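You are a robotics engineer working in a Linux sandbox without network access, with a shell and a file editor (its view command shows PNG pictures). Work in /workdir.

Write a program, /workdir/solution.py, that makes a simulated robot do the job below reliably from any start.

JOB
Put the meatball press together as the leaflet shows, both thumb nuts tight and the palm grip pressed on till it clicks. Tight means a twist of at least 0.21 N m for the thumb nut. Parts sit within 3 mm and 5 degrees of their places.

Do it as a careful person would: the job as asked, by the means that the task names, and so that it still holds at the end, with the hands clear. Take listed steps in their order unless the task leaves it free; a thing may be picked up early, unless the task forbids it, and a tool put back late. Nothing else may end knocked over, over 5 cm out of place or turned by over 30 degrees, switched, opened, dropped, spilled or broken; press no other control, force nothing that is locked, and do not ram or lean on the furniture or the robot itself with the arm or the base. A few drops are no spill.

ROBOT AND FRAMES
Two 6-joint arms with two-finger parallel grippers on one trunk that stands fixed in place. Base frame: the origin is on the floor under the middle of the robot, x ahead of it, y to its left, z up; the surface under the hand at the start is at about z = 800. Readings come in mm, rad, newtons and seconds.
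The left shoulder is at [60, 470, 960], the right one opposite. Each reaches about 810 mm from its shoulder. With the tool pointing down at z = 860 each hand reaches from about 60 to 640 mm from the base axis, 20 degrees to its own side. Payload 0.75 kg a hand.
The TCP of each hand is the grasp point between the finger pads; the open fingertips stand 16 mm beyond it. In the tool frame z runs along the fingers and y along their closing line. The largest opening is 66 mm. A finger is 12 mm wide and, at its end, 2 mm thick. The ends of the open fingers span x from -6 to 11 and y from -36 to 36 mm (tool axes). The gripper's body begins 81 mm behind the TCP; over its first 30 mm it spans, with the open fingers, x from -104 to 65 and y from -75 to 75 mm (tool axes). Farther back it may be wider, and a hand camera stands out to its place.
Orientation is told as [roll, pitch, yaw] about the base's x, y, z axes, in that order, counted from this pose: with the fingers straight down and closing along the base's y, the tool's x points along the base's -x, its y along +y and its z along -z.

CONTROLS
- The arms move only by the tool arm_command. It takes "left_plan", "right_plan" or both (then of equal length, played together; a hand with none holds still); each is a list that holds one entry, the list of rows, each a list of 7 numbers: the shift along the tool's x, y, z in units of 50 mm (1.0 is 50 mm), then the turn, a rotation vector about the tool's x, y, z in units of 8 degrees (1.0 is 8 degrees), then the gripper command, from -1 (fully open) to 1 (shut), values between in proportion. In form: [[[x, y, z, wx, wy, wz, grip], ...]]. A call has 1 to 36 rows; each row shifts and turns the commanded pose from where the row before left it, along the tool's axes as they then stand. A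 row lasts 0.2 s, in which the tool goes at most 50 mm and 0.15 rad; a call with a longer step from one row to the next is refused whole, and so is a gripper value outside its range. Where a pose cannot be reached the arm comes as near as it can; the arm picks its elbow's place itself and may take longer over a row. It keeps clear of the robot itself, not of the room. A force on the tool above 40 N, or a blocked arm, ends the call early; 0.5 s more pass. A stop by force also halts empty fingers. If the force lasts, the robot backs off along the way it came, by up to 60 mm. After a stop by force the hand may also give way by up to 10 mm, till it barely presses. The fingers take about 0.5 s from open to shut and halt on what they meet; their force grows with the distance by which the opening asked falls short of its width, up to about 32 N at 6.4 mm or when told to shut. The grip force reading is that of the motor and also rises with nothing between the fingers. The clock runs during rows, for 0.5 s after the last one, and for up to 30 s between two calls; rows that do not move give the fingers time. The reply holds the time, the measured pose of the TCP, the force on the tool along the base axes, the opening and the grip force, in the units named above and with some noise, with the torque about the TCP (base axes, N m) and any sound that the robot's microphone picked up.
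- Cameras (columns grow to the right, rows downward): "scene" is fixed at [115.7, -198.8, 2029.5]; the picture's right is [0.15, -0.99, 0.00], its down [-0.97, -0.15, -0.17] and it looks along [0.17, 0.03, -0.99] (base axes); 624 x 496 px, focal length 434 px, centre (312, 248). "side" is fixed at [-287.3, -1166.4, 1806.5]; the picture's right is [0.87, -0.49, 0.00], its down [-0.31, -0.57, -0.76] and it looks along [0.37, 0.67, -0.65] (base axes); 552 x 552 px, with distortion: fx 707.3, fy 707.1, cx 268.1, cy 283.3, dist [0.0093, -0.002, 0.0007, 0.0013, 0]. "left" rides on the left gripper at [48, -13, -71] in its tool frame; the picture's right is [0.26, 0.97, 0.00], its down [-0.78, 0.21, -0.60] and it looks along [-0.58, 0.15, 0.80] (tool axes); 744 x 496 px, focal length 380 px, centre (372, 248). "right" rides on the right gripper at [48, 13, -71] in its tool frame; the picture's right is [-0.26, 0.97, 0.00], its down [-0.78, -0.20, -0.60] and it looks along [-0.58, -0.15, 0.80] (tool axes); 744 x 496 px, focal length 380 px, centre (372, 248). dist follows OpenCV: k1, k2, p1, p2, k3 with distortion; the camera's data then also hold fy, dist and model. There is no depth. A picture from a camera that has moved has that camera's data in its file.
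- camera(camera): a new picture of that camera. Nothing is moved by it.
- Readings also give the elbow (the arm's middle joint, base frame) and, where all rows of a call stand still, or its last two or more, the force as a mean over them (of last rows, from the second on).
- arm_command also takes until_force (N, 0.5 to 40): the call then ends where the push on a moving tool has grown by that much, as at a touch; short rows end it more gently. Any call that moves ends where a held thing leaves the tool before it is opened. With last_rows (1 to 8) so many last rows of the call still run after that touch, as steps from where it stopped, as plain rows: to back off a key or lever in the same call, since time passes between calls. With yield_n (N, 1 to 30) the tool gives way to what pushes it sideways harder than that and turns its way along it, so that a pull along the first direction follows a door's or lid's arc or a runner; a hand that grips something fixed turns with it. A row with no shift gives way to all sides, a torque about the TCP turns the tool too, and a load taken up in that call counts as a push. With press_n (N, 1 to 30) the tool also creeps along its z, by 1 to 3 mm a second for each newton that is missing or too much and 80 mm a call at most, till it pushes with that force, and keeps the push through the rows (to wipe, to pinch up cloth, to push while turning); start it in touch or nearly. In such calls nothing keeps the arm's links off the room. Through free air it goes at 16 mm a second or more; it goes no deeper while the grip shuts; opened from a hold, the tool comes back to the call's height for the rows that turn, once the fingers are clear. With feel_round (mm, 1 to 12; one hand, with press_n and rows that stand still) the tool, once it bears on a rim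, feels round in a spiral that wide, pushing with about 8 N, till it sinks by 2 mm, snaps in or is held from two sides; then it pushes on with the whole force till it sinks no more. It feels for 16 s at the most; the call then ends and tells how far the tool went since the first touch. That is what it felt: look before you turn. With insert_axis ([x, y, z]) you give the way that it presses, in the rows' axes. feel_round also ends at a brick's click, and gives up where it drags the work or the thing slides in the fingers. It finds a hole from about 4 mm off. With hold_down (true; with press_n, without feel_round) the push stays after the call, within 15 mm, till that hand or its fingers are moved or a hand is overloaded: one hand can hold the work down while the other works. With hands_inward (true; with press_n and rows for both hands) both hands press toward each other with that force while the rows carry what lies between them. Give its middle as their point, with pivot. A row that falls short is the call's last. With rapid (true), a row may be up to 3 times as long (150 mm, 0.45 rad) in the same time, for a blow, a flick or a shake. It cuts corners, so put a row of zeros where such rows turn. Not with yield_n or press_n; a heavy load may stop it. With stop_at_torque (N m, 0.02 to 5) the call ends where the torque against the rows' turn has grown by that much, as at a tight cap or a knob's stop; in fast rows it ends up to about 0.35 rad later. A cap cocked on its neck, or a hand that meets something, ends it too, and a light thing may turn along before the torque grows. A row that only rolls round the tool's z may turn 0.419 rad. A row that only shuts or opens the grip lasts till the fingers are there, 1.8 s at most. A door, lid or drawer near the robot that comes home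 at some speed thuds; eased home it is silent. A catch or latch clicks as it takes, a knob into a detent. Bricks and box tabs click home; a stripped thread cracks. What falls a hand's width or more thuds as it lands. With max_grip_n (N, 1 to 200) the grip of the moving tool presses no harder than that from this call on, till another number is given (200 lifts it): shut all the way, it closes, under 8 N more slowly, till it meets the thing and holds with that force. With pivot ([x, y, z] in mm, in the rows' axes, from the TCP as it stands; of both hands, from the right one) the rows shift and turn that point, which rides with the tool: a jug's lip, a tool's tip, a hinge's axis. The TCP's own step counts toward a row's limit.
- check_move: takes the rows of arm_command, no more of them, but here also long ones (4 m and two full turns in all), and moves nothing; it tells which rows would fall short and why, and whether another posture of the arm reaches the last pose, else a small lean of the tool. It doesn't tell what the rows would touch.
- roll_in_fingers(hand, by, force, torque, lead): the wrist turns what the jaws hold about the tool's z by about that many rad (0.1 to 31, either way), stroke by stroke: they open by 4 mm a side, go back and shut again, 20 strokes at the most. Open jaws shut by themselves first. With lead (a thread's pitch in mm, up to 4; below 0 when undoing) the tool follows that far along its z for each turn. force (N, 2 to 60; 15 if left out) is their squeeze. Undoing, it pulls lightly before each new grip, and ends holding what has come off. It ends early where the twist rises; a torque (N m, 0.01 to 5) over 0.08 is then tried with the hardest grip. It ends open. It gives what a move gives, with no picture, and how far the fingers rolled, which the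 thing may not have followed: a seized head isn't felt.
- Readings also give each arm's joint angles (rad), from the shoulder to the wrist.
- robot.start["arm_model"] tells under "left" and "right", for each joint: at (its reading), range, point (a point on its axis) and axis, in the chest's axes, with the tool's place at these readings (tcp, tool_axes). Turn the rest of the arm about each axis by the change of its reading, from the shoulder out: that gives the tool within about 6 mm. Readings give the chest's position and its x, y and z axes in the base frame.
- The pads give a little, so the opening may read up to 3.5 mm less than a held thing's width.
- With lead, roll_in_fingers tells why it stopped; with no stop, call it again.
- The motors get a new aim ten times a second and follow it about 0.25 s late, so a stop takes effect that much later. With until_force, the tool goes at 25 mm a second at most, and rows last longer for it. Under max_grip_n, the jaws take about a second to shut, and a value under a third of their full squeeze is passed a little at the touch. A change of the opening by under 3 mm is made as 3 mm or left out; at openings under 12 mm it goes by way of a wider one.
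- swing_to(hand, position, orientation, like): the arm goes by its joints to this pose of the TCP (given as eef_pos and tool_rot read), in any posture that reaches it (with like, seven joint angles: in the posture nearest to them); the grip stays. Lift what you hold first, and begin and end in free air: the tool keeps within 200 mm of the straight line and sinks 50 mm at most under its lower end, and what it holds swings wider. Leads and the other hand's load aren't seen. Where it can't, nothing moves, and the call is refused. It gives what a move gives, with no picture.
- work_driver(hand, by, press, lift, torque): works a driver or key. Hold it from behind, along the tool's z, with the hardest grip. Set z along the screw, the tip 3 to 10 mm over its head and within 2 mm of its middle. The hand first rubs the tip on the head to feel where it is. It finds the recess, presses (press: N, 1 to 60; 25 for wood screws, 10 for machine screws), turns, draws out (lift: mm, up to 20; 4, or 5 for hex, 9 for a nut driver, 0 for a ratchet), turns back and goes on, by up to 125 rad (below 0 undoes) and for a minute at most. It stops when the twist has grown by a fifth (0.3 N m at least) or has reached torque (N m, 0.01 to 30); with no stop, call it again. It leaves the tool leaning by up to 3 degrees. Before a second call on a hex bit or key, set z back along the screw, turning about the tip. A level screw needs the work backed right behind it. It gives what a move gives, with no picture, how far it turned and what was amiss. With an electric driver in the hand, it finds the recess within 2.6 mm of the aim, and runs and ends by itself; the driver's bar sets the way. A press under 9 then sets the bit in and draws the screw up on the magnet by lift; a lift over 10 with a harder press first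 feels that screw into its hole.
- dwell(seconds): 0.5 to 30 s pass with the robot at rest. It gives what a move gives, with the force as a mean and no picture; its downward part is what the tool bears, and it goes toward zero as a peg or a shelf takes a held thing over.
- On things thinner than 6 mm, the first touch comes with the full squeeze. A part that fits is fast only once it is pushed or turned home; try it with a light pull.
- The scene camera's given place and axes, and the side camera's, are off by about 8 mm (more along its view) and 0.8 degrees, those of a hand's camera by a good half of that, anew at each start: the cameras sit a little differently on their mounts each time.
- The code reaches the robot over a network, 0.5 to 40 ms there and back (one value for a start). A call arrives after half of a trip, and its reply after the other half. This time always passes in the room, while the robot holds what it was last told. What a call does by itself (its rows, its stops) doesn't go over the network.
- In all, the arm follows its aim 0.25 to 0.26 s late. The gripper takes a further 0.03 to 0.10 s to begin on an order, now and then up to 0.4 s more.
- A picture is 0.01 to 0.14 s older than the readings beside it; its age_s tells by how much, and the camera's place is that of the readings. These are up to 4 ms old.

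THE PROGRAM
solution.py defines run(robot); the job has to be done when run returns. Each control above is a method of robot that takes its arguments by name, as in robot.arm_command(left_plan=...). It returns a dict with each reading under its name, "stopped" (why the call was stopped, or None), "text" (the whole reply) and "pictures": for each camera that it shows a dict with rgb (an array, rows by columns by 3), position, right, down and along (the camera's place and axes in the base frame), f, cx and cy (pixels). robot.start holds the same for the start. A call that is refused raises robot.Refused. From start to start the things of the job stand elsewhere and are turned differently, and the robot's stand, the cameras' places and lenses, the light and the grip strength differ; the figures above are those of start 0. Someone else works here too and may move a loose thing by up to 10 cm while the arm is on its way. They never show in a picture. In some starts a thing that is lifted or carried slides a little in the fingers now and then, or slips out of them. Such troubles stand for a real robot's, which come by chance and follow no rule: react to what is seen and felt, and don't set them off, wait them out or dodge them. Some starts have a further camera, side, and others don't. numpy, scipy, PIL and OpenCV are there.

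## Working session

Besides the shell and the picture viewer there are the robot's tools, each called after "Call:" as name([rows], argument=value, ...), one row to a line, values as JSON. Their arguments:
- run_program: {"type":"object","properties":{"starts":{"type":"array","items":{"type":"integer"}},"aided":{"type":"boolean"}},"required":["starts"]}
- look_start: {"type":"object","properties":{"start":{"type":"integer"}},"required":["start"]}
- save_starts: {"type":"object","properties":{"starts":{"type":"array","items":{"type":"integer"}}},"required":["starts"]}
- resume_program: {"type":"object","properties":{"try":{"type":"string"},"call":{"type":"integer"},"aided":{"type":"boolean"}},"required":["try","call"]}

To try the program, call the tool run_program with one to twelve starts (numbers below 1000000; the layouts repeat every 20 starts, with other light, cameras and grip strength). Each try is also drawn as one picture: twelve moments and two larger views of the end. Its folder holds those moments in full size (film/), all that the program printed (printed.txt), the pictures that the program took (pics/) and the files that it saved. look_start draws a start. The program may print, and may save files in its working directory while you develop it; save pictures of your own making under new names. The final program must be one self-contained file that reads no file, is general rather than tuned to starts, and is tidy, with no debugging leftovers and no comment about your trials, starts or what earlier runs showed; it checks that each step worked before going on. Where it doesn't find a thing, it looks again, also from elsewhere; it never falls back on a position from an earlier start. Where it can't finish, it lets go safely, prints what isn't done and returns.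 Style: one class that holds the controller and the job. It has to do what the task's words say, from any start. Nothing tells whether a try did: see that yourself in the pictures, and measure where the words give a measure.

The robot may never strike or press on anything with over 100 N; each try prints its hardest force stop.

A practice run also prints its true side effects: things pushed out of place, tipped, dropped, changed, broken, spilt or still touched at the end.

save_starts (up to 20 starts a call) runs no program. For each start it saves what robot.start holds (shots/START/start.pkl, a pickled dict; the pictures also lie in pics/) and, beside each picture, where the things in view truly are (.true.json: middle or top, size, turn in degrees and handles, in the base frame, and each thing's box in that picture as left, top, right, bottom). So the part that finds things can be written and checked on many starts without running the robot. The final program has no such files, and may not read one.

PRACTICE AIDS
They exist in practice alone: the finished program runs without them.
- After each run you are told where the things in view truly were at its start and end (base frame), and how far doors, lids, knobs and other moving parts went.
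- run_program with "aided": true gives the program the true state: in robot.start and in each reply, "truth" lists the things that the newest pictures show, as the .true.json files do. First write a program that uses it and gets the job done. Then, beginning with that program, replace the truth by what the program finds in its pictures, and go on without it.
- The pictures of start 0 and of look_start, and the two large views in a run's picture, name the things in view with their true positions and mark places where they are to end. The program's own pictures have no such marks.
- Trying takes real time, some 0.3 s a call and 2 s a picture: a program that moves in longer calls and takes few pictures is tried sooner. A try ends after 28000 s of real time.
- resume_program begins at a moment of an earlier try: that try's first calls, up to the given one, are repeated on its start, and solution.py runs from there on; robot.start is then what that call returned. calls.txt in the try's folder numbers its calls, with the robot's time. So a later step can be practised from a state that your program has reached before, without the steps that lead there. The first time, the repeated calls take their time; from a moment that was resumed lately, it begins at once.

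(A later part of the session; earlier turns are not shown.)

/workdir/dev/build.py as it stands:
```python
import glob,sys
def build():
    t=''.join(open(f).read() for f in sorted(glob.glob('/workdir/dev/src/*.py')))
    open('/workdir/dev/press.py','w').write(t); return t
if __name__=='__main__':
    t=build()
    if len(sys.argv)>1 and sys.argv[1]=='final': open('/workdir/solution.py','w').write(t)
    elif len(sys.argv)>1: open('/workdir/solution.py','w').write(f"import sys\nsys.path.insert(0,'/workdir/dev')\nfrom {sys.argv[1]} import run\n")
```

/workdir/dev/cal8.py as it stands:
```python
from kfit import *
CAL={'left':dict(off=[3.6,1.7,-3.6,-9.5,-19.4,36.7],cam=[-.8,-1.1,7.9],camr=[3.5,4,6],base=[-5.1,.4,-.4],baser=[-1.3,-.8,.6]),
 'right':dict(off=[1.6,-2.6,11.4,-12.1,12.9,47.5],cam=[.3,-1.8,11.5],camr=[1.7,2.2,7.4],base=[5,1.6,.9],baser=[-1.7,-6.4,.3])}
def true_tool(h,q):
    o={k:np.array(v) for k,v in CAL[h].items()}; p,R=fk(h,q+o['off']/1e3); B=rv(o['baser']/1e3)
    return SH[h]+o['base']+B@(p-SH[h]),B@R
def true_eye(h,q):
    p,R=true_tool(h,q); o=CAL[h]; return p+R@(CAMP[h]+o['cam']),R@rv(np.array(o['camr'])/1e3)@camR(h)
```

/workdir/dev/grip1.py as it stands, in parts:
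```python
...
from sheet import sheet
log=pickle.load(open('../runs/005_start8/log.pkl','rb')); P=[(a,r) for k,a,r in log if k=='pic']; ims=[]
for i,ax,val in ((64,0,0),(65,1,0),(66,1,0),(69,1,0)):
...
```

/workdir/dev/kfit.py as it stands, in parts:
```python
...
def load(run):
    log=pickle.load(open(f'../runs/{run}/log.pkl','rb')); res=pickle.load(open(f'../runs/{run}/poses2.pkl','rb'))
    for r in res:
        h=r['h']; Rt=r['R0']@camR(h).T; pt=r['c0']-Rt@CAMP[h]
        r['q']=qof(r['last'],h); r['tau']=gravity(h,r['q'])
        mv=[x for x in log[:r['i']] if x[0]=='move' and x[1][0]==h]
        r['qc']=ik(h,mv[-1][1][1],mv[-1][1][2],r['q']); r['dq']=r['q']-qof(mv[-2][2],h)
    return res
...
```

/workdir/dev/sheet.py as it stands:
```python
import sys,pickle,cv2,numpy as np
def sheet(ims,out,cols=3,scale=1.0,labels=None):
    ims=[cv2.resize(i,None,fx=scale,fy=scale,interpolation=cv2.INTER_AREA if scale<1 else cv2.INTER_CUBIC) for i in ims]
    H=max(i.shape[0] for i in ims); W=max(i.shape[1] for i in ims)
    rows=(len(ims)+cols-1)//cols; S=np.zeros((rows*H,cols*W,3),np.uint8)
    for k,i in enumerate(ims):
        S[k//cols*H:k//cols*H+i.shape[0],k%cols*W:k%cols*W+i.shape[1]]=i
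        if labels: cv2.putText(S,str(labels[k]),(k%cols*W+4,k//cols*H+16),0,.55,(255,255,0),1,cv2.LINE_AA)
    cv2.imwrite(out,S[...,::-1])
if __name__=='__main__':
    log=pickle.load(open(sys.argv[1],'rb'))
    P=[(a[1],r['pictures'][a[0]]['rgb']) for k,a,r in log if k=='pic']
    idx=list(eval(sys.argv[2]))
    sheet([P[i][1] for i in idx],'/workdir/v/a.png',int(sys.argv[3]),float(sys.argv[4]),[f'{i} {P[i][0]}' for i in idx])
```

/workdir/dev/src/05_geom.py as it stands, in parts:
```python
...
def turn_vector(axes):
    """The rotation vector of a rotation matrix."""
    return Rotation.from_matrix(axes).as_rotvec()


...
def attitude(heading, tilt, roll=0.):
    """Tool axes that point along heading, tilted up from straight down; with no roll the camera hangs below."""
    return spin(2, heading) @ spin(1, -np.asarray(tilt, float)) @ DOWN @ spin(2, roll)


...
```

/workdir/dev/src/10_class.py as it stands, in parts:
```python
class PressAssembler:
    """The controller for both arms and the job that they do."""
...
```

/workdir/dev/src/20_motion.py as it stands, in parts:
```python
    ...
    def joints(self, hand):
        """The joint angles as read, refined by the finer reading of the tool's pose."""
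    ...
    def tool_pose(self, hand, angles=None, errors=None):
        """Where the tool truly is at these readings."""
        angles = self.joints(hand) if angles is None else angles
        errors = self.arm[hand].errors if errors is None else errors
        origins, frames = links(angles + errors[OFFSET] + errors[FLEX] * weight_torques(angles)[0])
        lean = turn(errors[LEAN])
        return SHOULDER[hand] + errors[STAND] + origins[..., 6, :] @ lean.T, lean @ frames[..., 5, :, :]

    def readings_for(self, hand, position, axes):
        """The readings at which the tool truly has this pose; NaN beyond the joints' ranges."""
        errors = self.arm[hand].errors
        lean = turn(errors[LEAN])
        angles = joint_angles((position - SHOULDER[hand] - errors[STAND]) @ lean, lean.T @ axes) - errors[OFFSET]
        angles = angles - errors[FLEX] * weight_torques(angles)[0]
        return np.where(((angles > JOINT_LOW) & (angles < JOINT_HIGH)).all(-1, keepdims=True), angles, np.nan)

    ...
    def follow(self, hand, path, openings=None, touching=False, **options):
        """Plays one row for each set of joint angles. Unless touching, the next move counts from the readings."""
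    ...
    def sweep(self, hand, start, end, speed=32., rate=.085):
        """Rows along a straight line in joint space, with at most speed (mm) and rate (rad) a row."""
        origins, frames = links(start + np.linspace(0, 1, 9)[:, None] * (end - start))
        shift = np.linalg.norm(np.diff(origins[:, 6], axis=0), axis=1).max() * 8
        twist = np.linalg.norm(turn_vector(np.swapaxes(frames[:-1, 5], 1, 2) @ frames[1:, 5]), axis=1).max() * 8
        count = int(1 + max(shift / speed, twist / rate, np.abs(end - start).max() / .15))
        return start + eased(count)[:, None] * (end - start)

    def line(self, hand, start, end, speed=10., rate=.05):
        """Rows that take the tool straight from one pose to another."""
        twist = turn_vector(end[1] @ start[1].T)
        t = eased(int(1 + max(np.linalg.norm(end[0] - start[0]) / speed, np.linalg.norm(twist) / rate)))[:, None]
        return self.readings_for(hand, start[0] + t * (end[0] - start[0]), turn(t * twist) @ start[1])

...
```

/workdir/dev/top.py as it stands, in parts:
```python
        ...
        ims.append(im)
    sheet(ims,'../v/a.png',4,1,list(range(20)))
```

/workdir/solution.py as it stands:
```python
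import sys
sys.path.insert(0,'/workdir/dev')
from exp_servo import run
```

Call:
run_program(starts=[8], aided=true)

```text
start 8: the program ran to its end; ended at 175 s after 143 calls; force stops 0; side effects: none; picture: runs/008_start8/film.png
truly, at the start (base frame, mm): catch cup middle [398.0, 358.0, 827.0], turned -90.0 degrees; cradle plate middle [410.0, 217.0, 824.0], turned -90.0 degrees; brass die middle [398.0, -138.0, 822.0], turned -90.0 degrees; seal ring middle [398.0, -223.0, 819.0], turned -90.0 degrees; press barrel middle [380.0, -330.0, 838.0], turned -73.0 degrees; press plunger middle [326.0, -131.0, 863.0], turned -149.0 degrees; bridge bar middle [334.0, 217.0, 822.0], turned -90.0 degrees; short spacer middle [267.0, -10.0, 835.0], turned -118.0 degrees; long spacer middle [258.0, 179.0, 848.0], turned -22.0 degrees; short spacer middle [292.0, 368.0, 835.0], turned 88.0 degrees; long spacer middle [267.0, 131.0, 848.0], turned 136.0 degrees; thumb nut middle [318.0, -285.0, 816.0], turned -173.0 degrees; thumb nut middle [465.0, -222.0, 810.0], turned 168.0 degrees; palm grip middle [264.0, -267.0, 825.0], turned 174.0 degrees; press base middle [348.0, 12.0, 902.0], turned -90.0 degrees; draining board middle [348.0, 12.0, 812.0], turned -90.0 degrees
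truly, at the end (base frame, mm): catch cup middle [398.0, 358.0, 827.0], turned -90.0 degrees; cradle plate middle [410.0, 217.0, 824.0], turned -90.0 degrees; brass die middle [398.0, -138.0, 822.0], turned -90.0 degrees; seal ring middle [398.0, -223.0, 819.0], turned -90.0 degrees; press barrel middle [380.0, -330.0, 838.0], turned -73.0 degrees; press plunger middle [326.0, -131.0, 863.0], turned -149.0 degrees; bridge bar middle [334.0, 217.0, 822.0], turned -90.0 degrees; short spacer middle [267.0, -10.0, 835.0], turned -118.0 degrees; long spacer middle [258.0, 179.0, 848.0], turned -22.0 degrees; short spacer middle [292.0, 368.0, 835.0], turned 88.0 degrees; long spacer middle [267.0, 131.0, 848.0], turned 136.0 degrees; thumb nut middle [318.0, -285.0, 816.0], turned -173.0 degrees; thumb nut middle [465.0, -222.0, 810.0], turned 168.0 degrees; palm grip middle [264.0, -267.0, 825.0], turned 174.0 degrees; zip bag of flour middle [543.0, -330.0, 828.0], turned -76.0 degrees; meatball press leaflet middle [367.0, -616.0, 933.0], turned -89.0 degrees
truly, parts that move: light key slides from 0 (shut) to 1 (open) mm: -0 at the start, -0 to -0 on the way, -0 at the end; tare key slides from 0 (shut) to 1 (open) mm: -0 at the start, -0 to -0 on the way, -0 at the end
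2.95] [ 9.93  6.23]
right   1.0 -1.9 -4.5 r  9 | -0.5  2.3 -1.4 r 14 |  0.9 -2.0  2.2 r 14 | -1.5  0.9 -2.2 r 13 |  0.4 -0.7  0.2 r  5 | -0.2 -0.2  0.0 r  9 down [-0.52  1.42  5.73] [ 9.93  6.16]
right   1.1  0.0 -3.9 r  7 | -0.0  0.7 -1.6 r  8 | -0.2 -0.6  2.1 r  7 |  0.1 -0.2  1.4 r  8 | -0.4  0.3 -0.4 r  5 |  0.1 -0.1  0.4 r  5 down [ 0.15  0.35  1.18] [ 10.38   5.91]
right  -0.8 -0.5 -0.9 r  8 |  0.2 -0.8 -0.0 r  2 |  0.5  0.2 -0.5 r  4 | -0.5  0.2 -0.9 r  3 |  0.1  0.5  0.4 r  2 |  0.5  0.9  0.2 r  5 down [-0.55 -0.81  2.69] [ 10.38   6.29]
right  -1.5  1.0 -1.5 r  7 |  0.1 -0.9 -1.2 r  4 |  0.0 -0.6  2.2 r  6 | -0.0  0.6 -1.2 r  1 | -0.3  0.6 -0.9 r  8 |  1.5  0.1  0.4 r 14 down [-0.41 -1.17  1.06] [ 10.38   5.7 ]
left   0.7 -0.3 -3.3 r  6 |  0.7 -0.0 -2.9 r  5 |  0.8  0.7 -2.4 r  6 | -0.5  0.9 -2.3 r  6 |  0.5 -0.3  2.7 r  8 | -0.2  0.5  0.4 r  4 down [-0.78  0.25 -1.28] [ 10.29   6.43]
left   0.5 -1.8 -0.5 r  1 | -0.2 -0.7  0.2 r  5 | -0.2  2.0  1.5 r  2 |  0.0  1.2  1.5 r  8 | -0.9 -0.4 -1.1 r  2 |  0.1 -0.4  1.3 r  2 down [ 0.32 -1.06  1.1 ] [ 10.29   5.53]
left  -0.3  1.0 -0.4 r  2 |  0.8  0.6  0.6 r  5 | -0.2  0.1 -1.7 r  7 |  0.7 -1.4 -0.8 r  5 | -0.1 -0.9 -1.6 r  5 |  0.6  0.3  0.2 r  3 down [-1.25  1.69  3.35] [ 10.62   5.5 ]
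left   0.7 -0.7  1.4 r  4 | -0.6 -0.6 -2.7 r  6 | -0.7  0.7 -0.9 r  8 |  0.2  0.7  0.7 r  4 |  0.1  1.0 -0.8 r  6 |  0.1 -0.4  1.8 r  2 down [ 0.82 -1.11  1.39] [ 10.62   3.9 ]
left   1.9  0.5 -1.5 r  8 | -0.9  0.4  0.7 r  5 | -1.2  1.3 -0.3 r  8 |  0.1 -1.2 -0.7 r  6 |  0.1 -0.5 -0.7 r  4 |  0.1 -0.3 -0.3 r  4 down [-0.15 -0.09  3.1 ] [ 11.17   4.43]
left  -0.5  1.4 -2.4 r 10 | -0.3 -0.7 -0.6 r  9 | -0.0 -0.4 -0.3 r  4 |  0.2 -0.5 -0.1 r  4 |  0.3  1.6  1.3 r  8 |  1.0  0.7  2.4 r  7 down [-0.17 -0.28 -0.04] [ 11.17   4.43]
left  -0.5 -1.8 -3.5 r 13 |  0.5  0.9 -1.5 r  6 |  1.3  1.0  0.1 r  7 | -0.3 -0.7  0.4 r  5 | -0.9  0.1  1.6 r  6 |  1.1  0.1  0.9 r  4 down [-1.05  0.22 -0.02] [ 11.7    5.04]
left  -0.0  0.5 -1.3 r  7 |  0.0 -1.0  0.1 r  9 |  0.2 -0.2  1.1 r  8 | -0.0 -1.1 -0.5 r  6 | -0.3 -0.1 -0.4 r  5 |  0.2  0.4 -0.6 r  2 down [ 0.2   1.24  2.75] [ 11.7    5.04]
left  -0.8 -1.2 -2.5 r  6 |  0.3  0.0 -0.6 r  3 | -0.2 -0.8 -0.1 r  3 | -0.1  1.6  2.3 r  9 | -0.5  0.5  0.6 r  7 | -0.0  0.3 -1.4 r  6 down [ 0.05  0.19  0.89] [ 12.02   5.14]
left  -1.0 -2.0 -0.2 r  7 |  0.8 -0.4 -0.5 r  3 |  0.3  0.3 -2.4 r  3 |  0.5  0.5 -1.2 r  2 |  0.4  0.9 -1.1 r  2 | -0.0  0.0  0.1 r  3 down [-0.68 -1.27  4.2 ] [ 12.52   5.03]
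```

```bash
cd /workdir/dev; cat > exp_servo2.py <<'E'
from devbot import *
@guarded
def run(robot):
    b=PressAssembler(robot); h='right'
    def goq(h,p,R): 
        q=b.readings_for(h,np.array(p,float),R); b.follow(h,np.vstack([b.sweep(h,b.arm[h].goal,q),q]))
    goq('left',[280,480,1130],attitude(0,.2))
    goq(h,[400,-20,1060],attitude(.92,.9))
    q0=b.joints(h); p0,R0=b.tool_pose(h)
    def step(rows,tag):
        b.reply=robot.arm_command(right_plan=[[[r[0]/50,r[1]/50,r[2]/50,0,0,0,-1] for r in rows]]); p,R=b.tool_pose(h)
        print(f'{tag:10}',(p-p0)@R0,R0.T@turn_vector(R@R0.T)*1e3,((b.joints(h)-q0)*1e3).round(1),b.reply['time'])
    for i in range(2): step([[0,0,0]],'zero')
    for i in range(5): step([[0,.001,0]],'.001')
    for i in range(14): step([[0,.3,0]],'+.3')
    for i in range(14): step([[0,-.3,0]],'-.3')
    for i in range(8): step([[0,1,0]]*2,'+1x2')
    for i in range(8): step([[0,-.25,0]]*8,'-.25x8')
    for i in range(8): step([[0,8,0],[0,-8,0]],'wig')
E
python3 build.py exp_servo2
```

```text
(no output)
```

Call:
run_program(starts=[8], aided=true)

```text
start 8: the program ran to its end; ended at 65 s after 61 calls; force stops 0; side effects: none; picture: runs/009_start8/film.png
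truly, at the start (base frame, mm): catch cup middle [398.0, 358.0, 827.0], turned -90.0 degrees; cradle plate middle [410.0, 217.0, 824.0], turned -90.0 degrees; brass die middle [398.0, -138.0, 822.0], turned -90.0 degrees; seal ring middle [398.0, -223.0, 819.0], turned -90.0 degrees; press barrel middle [380.0, -330.0, 838.0], turned -73.0 degrees; press plunger middle [326.0, -131.0, 863.0], turned -149.0 degrees; bridge bar middle [334.0, 217.0, 822.0], turned -90.0 degrees; short spacer middle [267.0, -10.0, 835.0], turned -118.0 degrees; long spacer middle [258.0, 179.0, 848.0], turned -22.0 degrees; short spacer middle [292.0, 368.0, 835.0], turned 88.0 degrees; long spacer middle [267.0, 131.0, 848.0], turned 136.0 degrees; thumb nut middle [318.0, -285.0, 816.0], turned -173.0 degrees; thumb nut middle [465.0, -222.0, 810.0], turned 168.0 degrees; palm grip middle [264.0, -267.0, 825.0], turned 174.0 degrees; press base middle [348.0, 12.0, 902.0], turned -90.0 degrees; draining board middle [348.0, 12.0, 812.0], turned -90.0 degrees
truly, at the end (base frame, mm): catch cup middle [398.0, 358.0, 827.0], turned -90.0 degrees; cradle plate middle [410.0, 217.0, 824.0], turned -90.0 degrees; brass die middle [398.0, -138.0, 822.0], turned -90.0 degrees; seal ring middle [398.0, -223.0, 819.0], turned -90.0 degrees; press barrel middle [380.0, -330.0, 838.0], turned -73.0 degrees; press plunger middle [326.0, -131.0, 863.0], turned -149.0 degrees; bridge bar middle [334.0, 217.0, 822.0], turned -90.0 degrees; short spacer middle [267.0, -10.0, 835.0], turned -118.0 degrees; long spacer middle [258.0, 179.0, 848.0], turned -22.0 degrees; short spacer middle [292.0, 368.0, 835.0], turned 88.0 degrees; long spacer middle [267.0, 131.0, 848.0], turned 136.0 degrees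; thumb nut middle [318.0, -285.0, 816.0], turned -173.0 degrees; thumb nut middle [465.0, -222.0, 810.0], turned 168.0 degrees; palm grip middle [264.0, -267.0, 825.0], turned 174.0 degrees; press base middle [348.0, 12.0, 902.0], turned -90.0 degrees; draining board middle [348.0, 12.0, 812.0], turned -90.0 degrees
.85  0.37 -2.45] [ 0.49 -3.8  -1.52] [ 1.2 -7.1  4.4 -3.1 -1.1  2. ] 31.1
-.3        [-0.85  0.37 -2.45] [ 0.49 -3.8  -1.52] [ 1.2 -7.1  4.4 -3.1 -1.1  2. ] 31.9
-.3        [-0.93 -0.31 -2.7 ] [ 0.45 -4.08 -0.74] [-0.5 -7.8  4.9 -0.1 -1.1 -1. ] 32.6
+1x2       [-0.95 -0.48 -2.81] [ 2.27 -4.12  2.56] [-0.1 -8.1  5.  -5.  -1.   7. ] 33.5
+1x2       [-0.97  1.42 -2.92] [ 2.53 -4.17  0.51] [  4.8  -8.4   5.2 -14.   -0.8  16. ] 34.5
+1x2       [-0.85  3.15 -2.91] [ 2.72 -3.93  1.56] [  9.1  -8.5   5.4 -22.1  -0.7  27. ] 35.4
+1x2       [-1.01  4.91 -3.01] [ 2.51 -4.42  2.72] [ 13.3  -8.6   5.2 -29.1  -0.8  37. ] 36.4
+1x2       [-1.09  6.81 -3.18] [ 2.76 -4.76  0.67] [ 18.1  -9.    5.3 -38.1  -0.7  46. ] 37.3
+1x2       [-0.77  9.56 -3.14] [ 7.03 -3.93 -1.2 ] [ 27.   -8.8   5.5 -63.2   0.5  72. ] 38.2
+1x2       [ 0.33 11.66 -3.35] [ 7.08  2.05 -0.5 ] [ 32.2  -9.1   5.3 -71.1   7.4  83. ] 39.2
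+1x2       [ 0.17 13.11 -3.32] [ 7.98  1.31 -3.03] [ 36.2  -8.8   4.9 -80.1   7.1  91. ] 40.1
-.25x8     [-0.39 13.4  -3.6 ] [ 6.93  0.38 -1.27] [ 36.4  -9.    3.6 -78.1   7.6  91. ] 42.2
-.25x8     [-0.56 12.53 -3.67] [ 5.87  0.16 -3.47] [ 33.8  -9.2   3.4 -71.2   7.5  81. ] 44.4
-.25x8     [-1.19 11.42 -4.16] [ 6.33 -1.23 -3.98] [ 31.3 -10.2   2.8 -67.9   7.5  76. ] 46.5
-.25x8     [-1.18  9.91 -4.02] [ 6.19 -1.04 -4.5 ] [ 27.5  -9.9   2.6 -61.1   7.3  67. ] 48.6
-.25x8     [-1.45  8.37 -4.25] [ 5.39 -1.49 -2.89] [ 23.3 -10.5   2.4 -52.1   7.3  58. ] 50.8
-.25x8     [-1.66  6.65 -4.41] [ 5.46 -1.88 -2.92] [ 19.1 -10.8   2.3 -45.    7.3  49. ] 52.9
-.25x8     [-1.92  3.81 -4.52] [ 6.13 -2.36 -4.82] [ 12.4 -11.1   1.9 -34.9   7.1  34. ] 55.0
-.25x8     [-2.24  3.77 -4.53] [ 5.55 -2.73 -2.84] [ 12.  -10.7   0.8 -33.    7.6  34. ] 57.2
wig        [-2.39  2.81 -4.5 ] [ 6.23 -3.1  -3.8 ] [ 10.  -10.6   0.4 -31.    7.3  30. ] 58.1
wig        [-2.43  3.64 -4.59] [ 5.74 -3.22 -2.72] [ 11.8 -10.8   0.5 -33.    7.4  34. ] 59.1
wig        [-2.52  2.88 -4.63] [ 6.12 -3.42 -1.85] [ 10.1 -10.9   0.4 -31.    7.4  32. ] 60.2
wig        [-2.53  3.39 -4.61] [ 6.12 -3.49 -4.51] [ 11.4 -10.8   0.3 -33.1   7.3  32. ] 61.1
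wig        [-2.46  3.63 -4.69] [ 6.4  -3.28 -3.64] [ 12.1 -11.1   0.6 -35.    7.5  35. ] 62.0
wig        [-2.62  2.6  -4.77] [ 6.55 -3.66 -3.61] [  9.6 -11.2   0.4 -31.1   7.4  30. ] 63.0
wig        [-2.71  2.6  -4.69] [ 6.51 -4.83 -3.62] [  9.6 -11.2   0.9 -31.1   5.7  30. ] 63.9
wig        [-2.77  2.19 -4.77] [ 6.44 -4.92 -4.19] [  8.6 -11.4   0.9 -29.1   5.8  27. ] 64.8
```

```bash
cd /workdir; cat runs/009_start8/printed.txt; head -3 runs/008_start8/printed.txt
```

```text
zero       [ 0.03 -0.05 -0.03] [ 0.07  0.08  0.04] [-0.1 -0.1  0.1 -0.   0.1  0. ] 7.7
zero       [ 0.07 -0.03 -0.08] [ 0.05  0.22  0.03] [-0.1 -0.3  0.3 -0.   0.2  0. ] 8.4
.001       [ 0.1  -0.08 -0.1 ] [ 0.13  0.3   0.07] [-0.1 -0.4  0.4 -0.   0.3  0. ] 9.1
.001       [ 0.21 -0.14 -0.36] [ 0.2   0.1   0.11] [-0.2 -1.3  1.6 -0.  -0.2  0. ] 9.9
.001       [ 0.25 -0.12 -0.4 ] [ 0.17  0.25  0.1 ] [-0.2 -1.5  1.8 -0.  -0.   0. ] 10.6
.001       [ 0.25 -0.04 -0.53] [ 0.05  0.27  0.03] [-0.1 -1.8  2.  -0.   0.1  0. ] 11.3
.001       [ 0.27 -0.09 -0.55] [ 0.13  0.35  0.07] [-0.1 -1.9  2.1 -0.   0.2  0. ] 12.1
+.3        [ 0.06 -0.04 -0.59] [ 0.05 -0.69  0.03] [-0.1 -2.   2.1 -0.  -0.8  0. ] 12.8
+.3        [ 0.14 -0.17 -0.64] [ 0.56 -0.69  1.17] [-0.1 -2.3  2.6 -1.  -1.   2. ] 13.5
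+.3        [ 0.11 -0.15 -0.93] [ 0.53 -0.85  1.16] [-0.1 -3.2  3.2 -1.  -0.9  2. ] 14.3
+.3        [ 0.04 -0.15 -0.98] [ 0.53 -1.03  1.16] [-0.1 -3.3  3.1 -1.  -0.9  2. ] 15.0
+.3        [ 0.06 -0.2  -1.01] [ 0.61 -0.95  1.2 ] [-0.2 -3.4  3.2 -1.  -0.8  2. ] 15.7
+.3        [ 0.01 -0.13 -1.09] [ 0.51 -1.08  1.14] [-0.1 -3.6  3.2 -1.  -0.8  2. ] 16.5
+.3        [-0.02 -0.56 -1.06] [ 2.4  -1.17  1.62] [-0.2 -3.5  3.1 -5.  -0.8  6. ] 17.2
+.3        [ 0.03 -0.54 -1.11] [ 2.37 -1.02  1.61] [-0.2 -3.6  3.3 -5.  -0.7  6. ] 17.9
+.3        [ 0.02  0.43 -1.09] [ 2.08 -1.07  2.28] [ 2.1 -3.6  3.3 -8.3 -0.7 11. ] 18.7
+.3        [-0.06  0.43 -1.34] [ 2.08 -1.37  2.28] [ 2.1 -4.3  3.7 -8.3 -0.7 11. ] 19.4
+.3        [-0.11  0.5  -1.42] [ 1.98 -1.49  2.23] [ 2.2 -4.5  3.7 -8.3 -0.7 11. ] 20.1
+.3        [-0.19  0.5  -1.47] [ 1.97 -1.68  2.23] [ 2.2 -4.6  3.6 -8.3 -0.7 11. ] 20.9
+.3        [-0.4   1.22 -1.76] [ 2.21 -2.19  2.61] [  4.1  -5.3   3.7 -12.1  -0.6  16. ] 21.6
+.3        [-0.47  1.19 -1.81] [ 2.89 -2.39  0.69] [  4.3  -5.4   3.6 -14.1  -0.6  16. ] 22.3
-.3        [-0.52  1.26 -1.89] [ 2.79 -2.51  0.64] [  4.5  -5.5   3.6 -14.1  -0.5  16. ] 23.1
-.3        [-0.6   1.26 -1.94] [ 2.79 -2.7   0.64] [  4.5  -5.6   3.6 -14.1  -0.6  16. ] 23.8
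-.3        [-0.67  1.26 -1.99] [ 2.79 -2.88  0.64] [  4.5  -5.7   3.5 -14.1  -0.6  16. ] 24.5
-.3        [-0.73  1.32 -2.16] [ 2.69 -3.07  0.59] [  4.6  -6.2   3.8 -14.1  -0.5  16. ] 25.3
-.3        [-0.56  1.35 -2.24] [ 2.01 -3.09  0.49] [  4.3  -6.7   4.7 -12.1  -1.   14. ] 26.0
-.3        [-0.48  1.54 -2.2 ] [ 1.74 -2.87  0.34] [  4.6  -6.6   4.8 -12.1  -1.   14. ] 26.7
-.3        [-0.54  1.9  -2.26] [-0.05 -3.02 -1.08] [ 4.6 -6.8  4.8 -8.1 -1.   9. ] 27.5
-.3        [-0.61  1.9  -2.31] [-0.05 -3.2  -1.08] [ 4.6 -6.9  4.7 -8.1 -1.   9. ] 28.2
-.3        [-0.69  1.9  -2.36] [-0.05 -3.39 -1.08] [ 4.6 -7.   4.6 -8.1 -1.   9. ] 28.9
-.3        [-0.73  1.85 -2.44] [ 0.02 -3.49 -1.04] [ 4.6 -7.2  4.7 -8.1 -1.   9. ] 29.7
-.3        [-0.8   1.26 -2.5 ] [-0.11 -3.65 -0.5 ] [ 3.1 -7.3  4.6 -5.2 -1.   6. ] 30.4
-.3        [-0.85  0.37 -2.45] [ 0.49 -3.8  -1.52] [ 1.2 -7.1  4.4 -3.1 -1.1  2. ] 31.1
-.3        [-0.85  0.37 -2.45] [ 0.49 -3.8  -1.52] [ 1.2 -7.1  4.4 -3.1 -1.1  2. ] 31.9
-.3        [-0.93 -0.31 -2.7 ] [ 0.45 -4.08 -0.74] [-0.5 -7.8  4.9 -0.1 -1.1 -1. ] 32.6
+1x2       [-0.95 -0.48 -2.81] [ 2.27 -4.12  2.56] [-0.1 -8.1  5.  -5.  -1.   7. ] 33.5
+1x2       [-0.97  1.42 -2.92] [ 2.53 -4.17  0.51] [  4.8  -8.4   5.2 -14.   -0.8  16. ] 34.5
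+1x2       [-0.85  3.15 -2.91] [ 2.72 -3.93  1.56] [  9.1  -8.5   5.4 -22.1  -0.7  27. ] 35.4
+1x2       [-1.01  4.91 -3.01] [ 2.51 -4.42  2.72] [ 13.3  -8.6   5.2 -29.1  -0.8  37. ] 36.4
+1x2       [-1.09  6.81 -3.18] [ 2.76 -4.76  0.67] [ 18.1  -9.    5.3 -38.1  -0.7  46. ] 37.3
+1x2       [-0.77  9.56 -3.14] [ 7.03 -3.93 -1.2 ] [ 27.   -8.8   5.5 -63.2   0.5  72. ] 38.2
+1x2       [ 0.33 11.66 -3.35] [ 7.08  2.05 -0.5 ] [ 32.2  -9.1   5.3 -71.1   7.4  83. ] 39.2
+1x2       [ 0.17 13.11 -3.32] [ 7.98  1.31 -3.03] [ 36.2  -8.8   4.9 -80.1   7.1  91. ] 40.1
-.25x8     [-0.39 13.4  -3.6 ] [ 6.93  0.38 -1.27] [ 36.4  -9.    3.6 -78.1   7.6  91. ] 42.2
-.25x8     [-0.56 12.53 -3.67] [ 5.87  0.16 -3.47] [ 33.8  -9.2   3.4 -71.2   7.5  81. ] 44.4
-.25x8     [-1.19 11.42 -4.16] [ 6.33 -1.23 -3.98] [ 31.3 -10.2   2.8 -67.9   7.5  76. ] 46.5
-.25x8     [-1.18  9.91 -4.02] [ 6.19 -1.04 -4.5 ] [ 27.5  -9.9   2.6 -61.1   7.3  67. ] 48.6
-.25x8     [-1.45  8.37 -4.25] [ 5.39 -1.49 -2.89] [ 23.3 -10.5   2.4 -52.1   7.3  58. ] 50.8
-.25x8     [-1.66  6.65 -4.41] [ 5.46 -1.88 -2.92] [ 19.1 -10.8   2.3 -45.    7.3  49. ] 52.9
-.25x8     [-1.92  3.81 -4.52] [ 6.13 -2.36 -4.82] [ 12.4 -11.1   1.9 -34.9   7.1  34. ] 55.0
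-.25x8     [-2.24  3.77 -4.53] [ 5.55 -2.73 -2.84] [ 12.  -10.7   0.8 -33.    7.6  34. ] 57.2
wig        [-2.39  2.81 -4.5 ] [ 6.23 -3.1  -3.8 ] [ 10.  -10.6   0.4 -31.    7.3  30. ] 58.1
wig        [-2.43  3.64 -4.59] [ 5.74 -3.22 -2.72] [ 11.8 -10.8   0.5 -33.    7.4  34. ] 59.1
wig        [-2.52  2.88 -4.63] [ 6.12 -3.42 -1.85] [ 10.1 -10.9   0.4 -31.    7.4  32. ] 60.2
wig        [-2.53  3.39 -4.61] [ 6.12 -3.49 -4.51] [ 11.4 -10.8   0.3 -33.1   7.3  32. ] 61.1
wig        [-2.46  3.63 -4.69] [ 6.4  -3.28 -3.64] [ 12.1 -11.1   0.6 -35.    7.5  35. ] 62.0
wig        [-2.62  2.6  -4.77] [ 6.55 -3.66 -3.61] [  9.6 -11.2   0.4 -31.1   7.4  30. ] 63.0
wig        [-2.71  2.6  -4.69] [ 6.51 -4.83 -3.62] [  9.6 -11.2   0.9 -31.1   5.7  30. ] 63.9
wig        [-2.77  2.19 -4.77] [ 6.44 -4.92 -4.19] [  8.6 -11.4   0.9 -29.1   5.8  27. ] 64.8
(array([ 48.48, -12.23, -71.07]), array([[ 0.26, -0.77, -0.58],
       [ 0.97,  0.2 ,  0.15],
       [ 0.  , -0.6 ,  0.8 ]])) (array([ 47.77,  13.19, -70.86]), array([[-0.26, -0.77, -0.58],
```

```bash
cd /workdir/dev; cat > room.py <<'E'
from cal8 import *
import cv2
from sheet import sheet
log=pickle.load(open('../runs/005_start8/log.pkl','rb')); P=[(a,r) for k,a,r in log if k=='pic']
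B=np.array([348,12,0.]); S=2
y,x=np.meshgrid(np.arange(480,-520,-1/S),np.arange(180,-220,-1/S)); ims=[]
for z in (817,835):
    X=np.dstack([x+B[0],y+B[1],x*0+z]); st=[]
    for i in range(2,62):
        a,r=P[i]; h=a[0]; c,Rc=true_eye(h,qof(a[2],h)); v=(X-c)@Rc; m=(v[...,:2]/np.maximum(v[...,2:],1)*379.6+[371.5,247.5]).astype(np.float32)
        ok=cv2.remap(cv2.erode((np.load(f'../v/fm_{h}.npy').max(2)>75).astype(np.uint8),np.ones((9,9),np.uint8)),m,None,cv2.INTER_NEAREST)>0
        d=np.linalg.norm(X-c,axis=2); w=ok*((c[2]-z)/d**2*200)**6
        im=cv2.remap(r['pictures'][h]['rgb'],m,None,cv2.INTER_LINEAR)
        if not st: st=[np.zeros(im.shape),np.zeros(w.shape)+1e-12]
        st[0]+=im*w[...,None]; st[1]+=w
    im=(255*(st[0]/st[1][...,None]/255)**.7).astype(np.uint8)
    for k in range(-500,481,50): cv2.line(im,((480-k)*S,0),((480-k)*S,10),(255,255,0)); cv2.putText(im,str(k),((480-k)*S-10,22),0,.4,(255,255,0))
    for k in range(-200,181,50): cv2.line(im,(0,(180-k)*S),(10,(180-k)*S),(255,255,0)); cv2.putText(im,str(k),(12,(180-k)*S+4),0,.4,(255,255,0))
    ims.append(im)
sheet(ims,'../v/a.png',1)
E
python3 room.py
```

```text
(no output)
```

View /workdir/v/a.png

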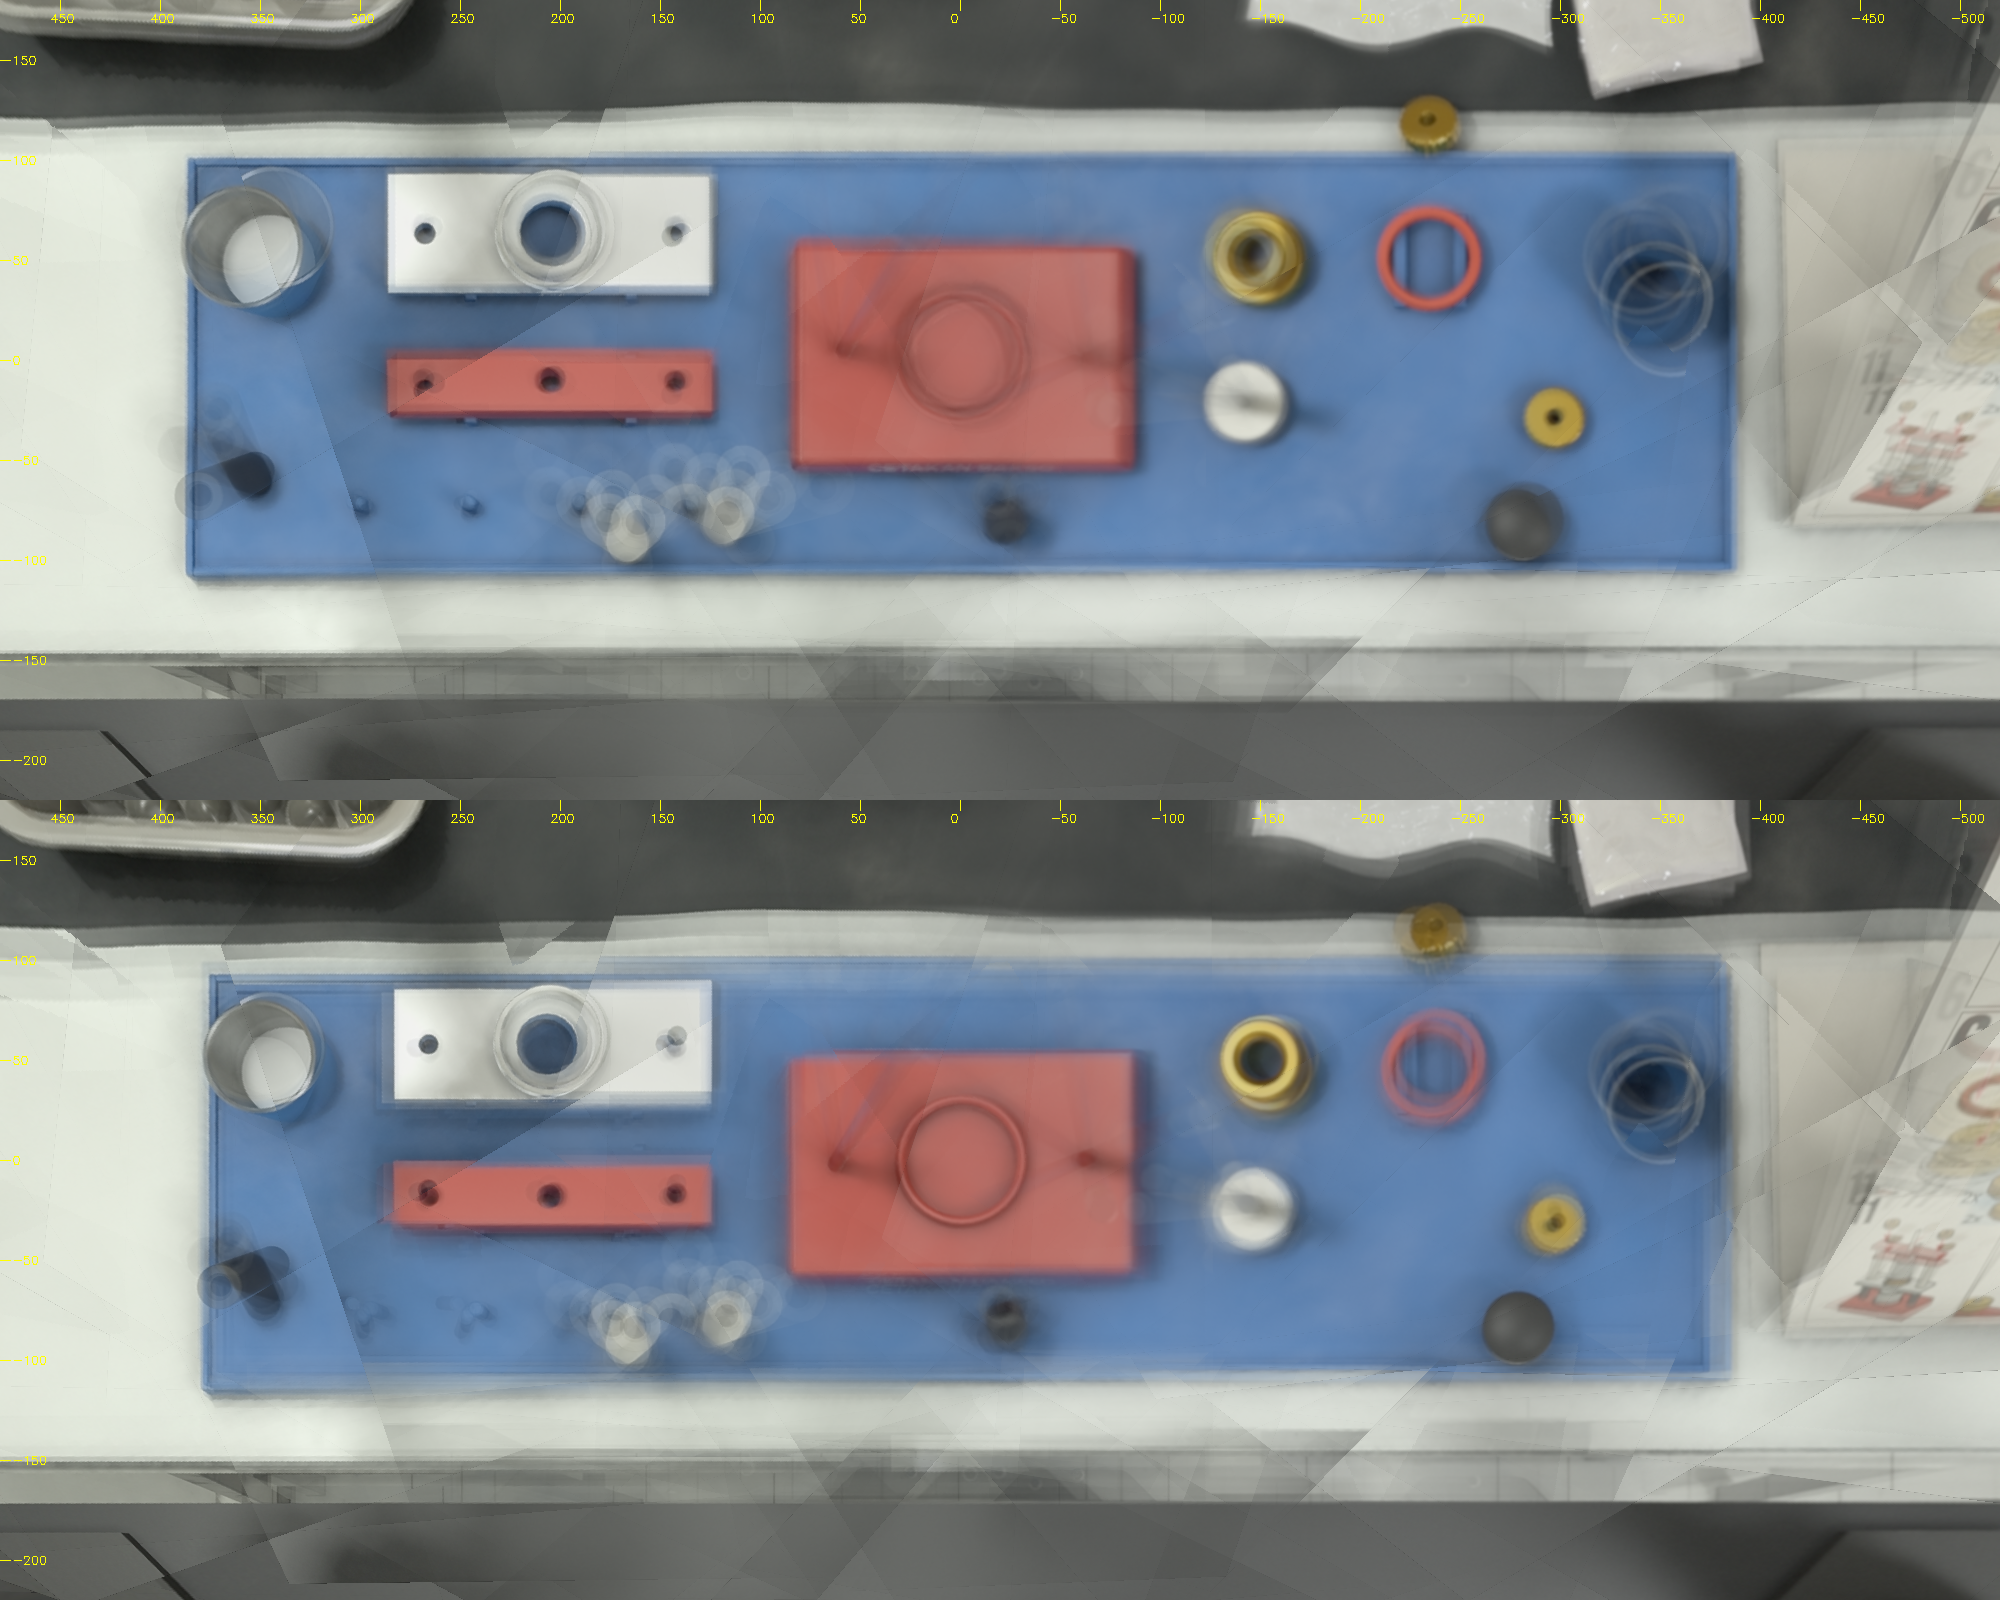

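```bash
cd /workdir/dev; cat > leaf.py <<'E'
from cal8 import *
import cv2
from sheet import sheet
log=pickle.load(open('../runs/005_start8/log.pkl','rb')); P=[(a,r) for k,a,r in log if k=='pic']
seen={}
for a,r in P:
    for t in r.get('truth',[]): seen[t['name']]=t
for k,t in seen.items(): print(k,(np.array(t['centre'])-[348,12,0]).round(),t['size'],t['yaw'],t['tilt'],t.get('foot_top_z'),{a:b for a,b in t.items() if a not in('name','centre','size','yaw','tilt','foot_top_z','box','boxes')})
a,r=P[62]; c,Rc=true_eye('right',qof(a[2],'right'))
ims=[]
for i in (62,63,45,33):
    a,r=P[i]; h=a[0]; c,Rc=true_eye(h,qof(a[2],h)); im=r['pictures'][h]['rgb'].copy()
    for xt,col in ((0,(255,0,0)),(30,(0,255,0)),(60,(0,0,255))):
        for y in (-413,-843):
            X=np.linspace([-85,y,802],[xt,y,1066],60)+[348,12,0]; v=(X-c)@Rc
            for u in (v[:,:2]/v[:,2:]*379.6+[372,248])[v[:,2]>10]: cv2.circle(im,tuple(u.astype(int)),1,col,-1)
    ims.append(im)
sheet(ims,'../v/a.png',2)
E
python3 leaf.py
```

```text
catch cup [  50.00  346.00  827.00] [54.0, 53.0, 36.0] -90.0 0 [809.0, 845.0] {}
cradle plate [  62.00  205.00  824.00] [160.0, 58.0, 15.0] -90.0 0 [817.0, 832.0] {}
brass die [  50.00 -150.00  822.00] [46.0, 45.0, 27.0] -90.0 0 [809.0, 836.0] {}
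seal ring [  50.00 -235.00  819.00] [51.0, 50.0, 5.0] -90.0 0 [817.0, 822.0] {}
press barrel [  32.00 -342.00  838.00] [47.0, 46.0, 58.0] -73.0 0 [809.0, 867.0] {}
press plunger [ -22.00 -143.00  863.00] [39.0, 39.0, 108.0] -149.0 0 [809.0, 917.0] {}
bridge bar [-14.00 205.00 822.00] [160.0, 30.0, 10.0] -90.0 0 [817.0, 827.0] {}
short spacer [-56.00 356.00 835.00] [20.0, 20.0, 52.0] 88.0 0 [809.0, 861.0] {}
long spacer [-81.00 119.00 848.00] [20.0, 20.0, 79.0] 136.0 0 [809.0, 888.0] {}
thumb nut [ 117.00 -234.00  810.00] [30.0, 29.0, 15.0] 168.0 23 [796.0, 825.0] {}
palm grip [ -84.00 -279.00  825.00] [36.0, 36.0, 32.0] 174.0 0 [809.0, 841.0] {}
black meatball [ 191.00  417.00  814.00] [28.0, 24.0, 26.0] 145.0 0 [801.0, 827.0] {}
meatball press leaflet [  19.00 -628.00  933.00] [420.0, 193.0, 265.0] -89.0 0 [800.0, 1065.0] {}
press base [   0.00    0.00  902.00] [170.0, 110.0, 187.0] -90.0 0 [809.0, 996.0] {}
draining board [   0.00    0.00  812.00] [780.0, 210.0, 25.0] -90.0 0 [800.0, 825.0] {}
zip bag of flour [ 195.00 -342.00  828.00] [79.0, 117.0, 8.0] -76.0 0 [824.0, 832.0] {}
```

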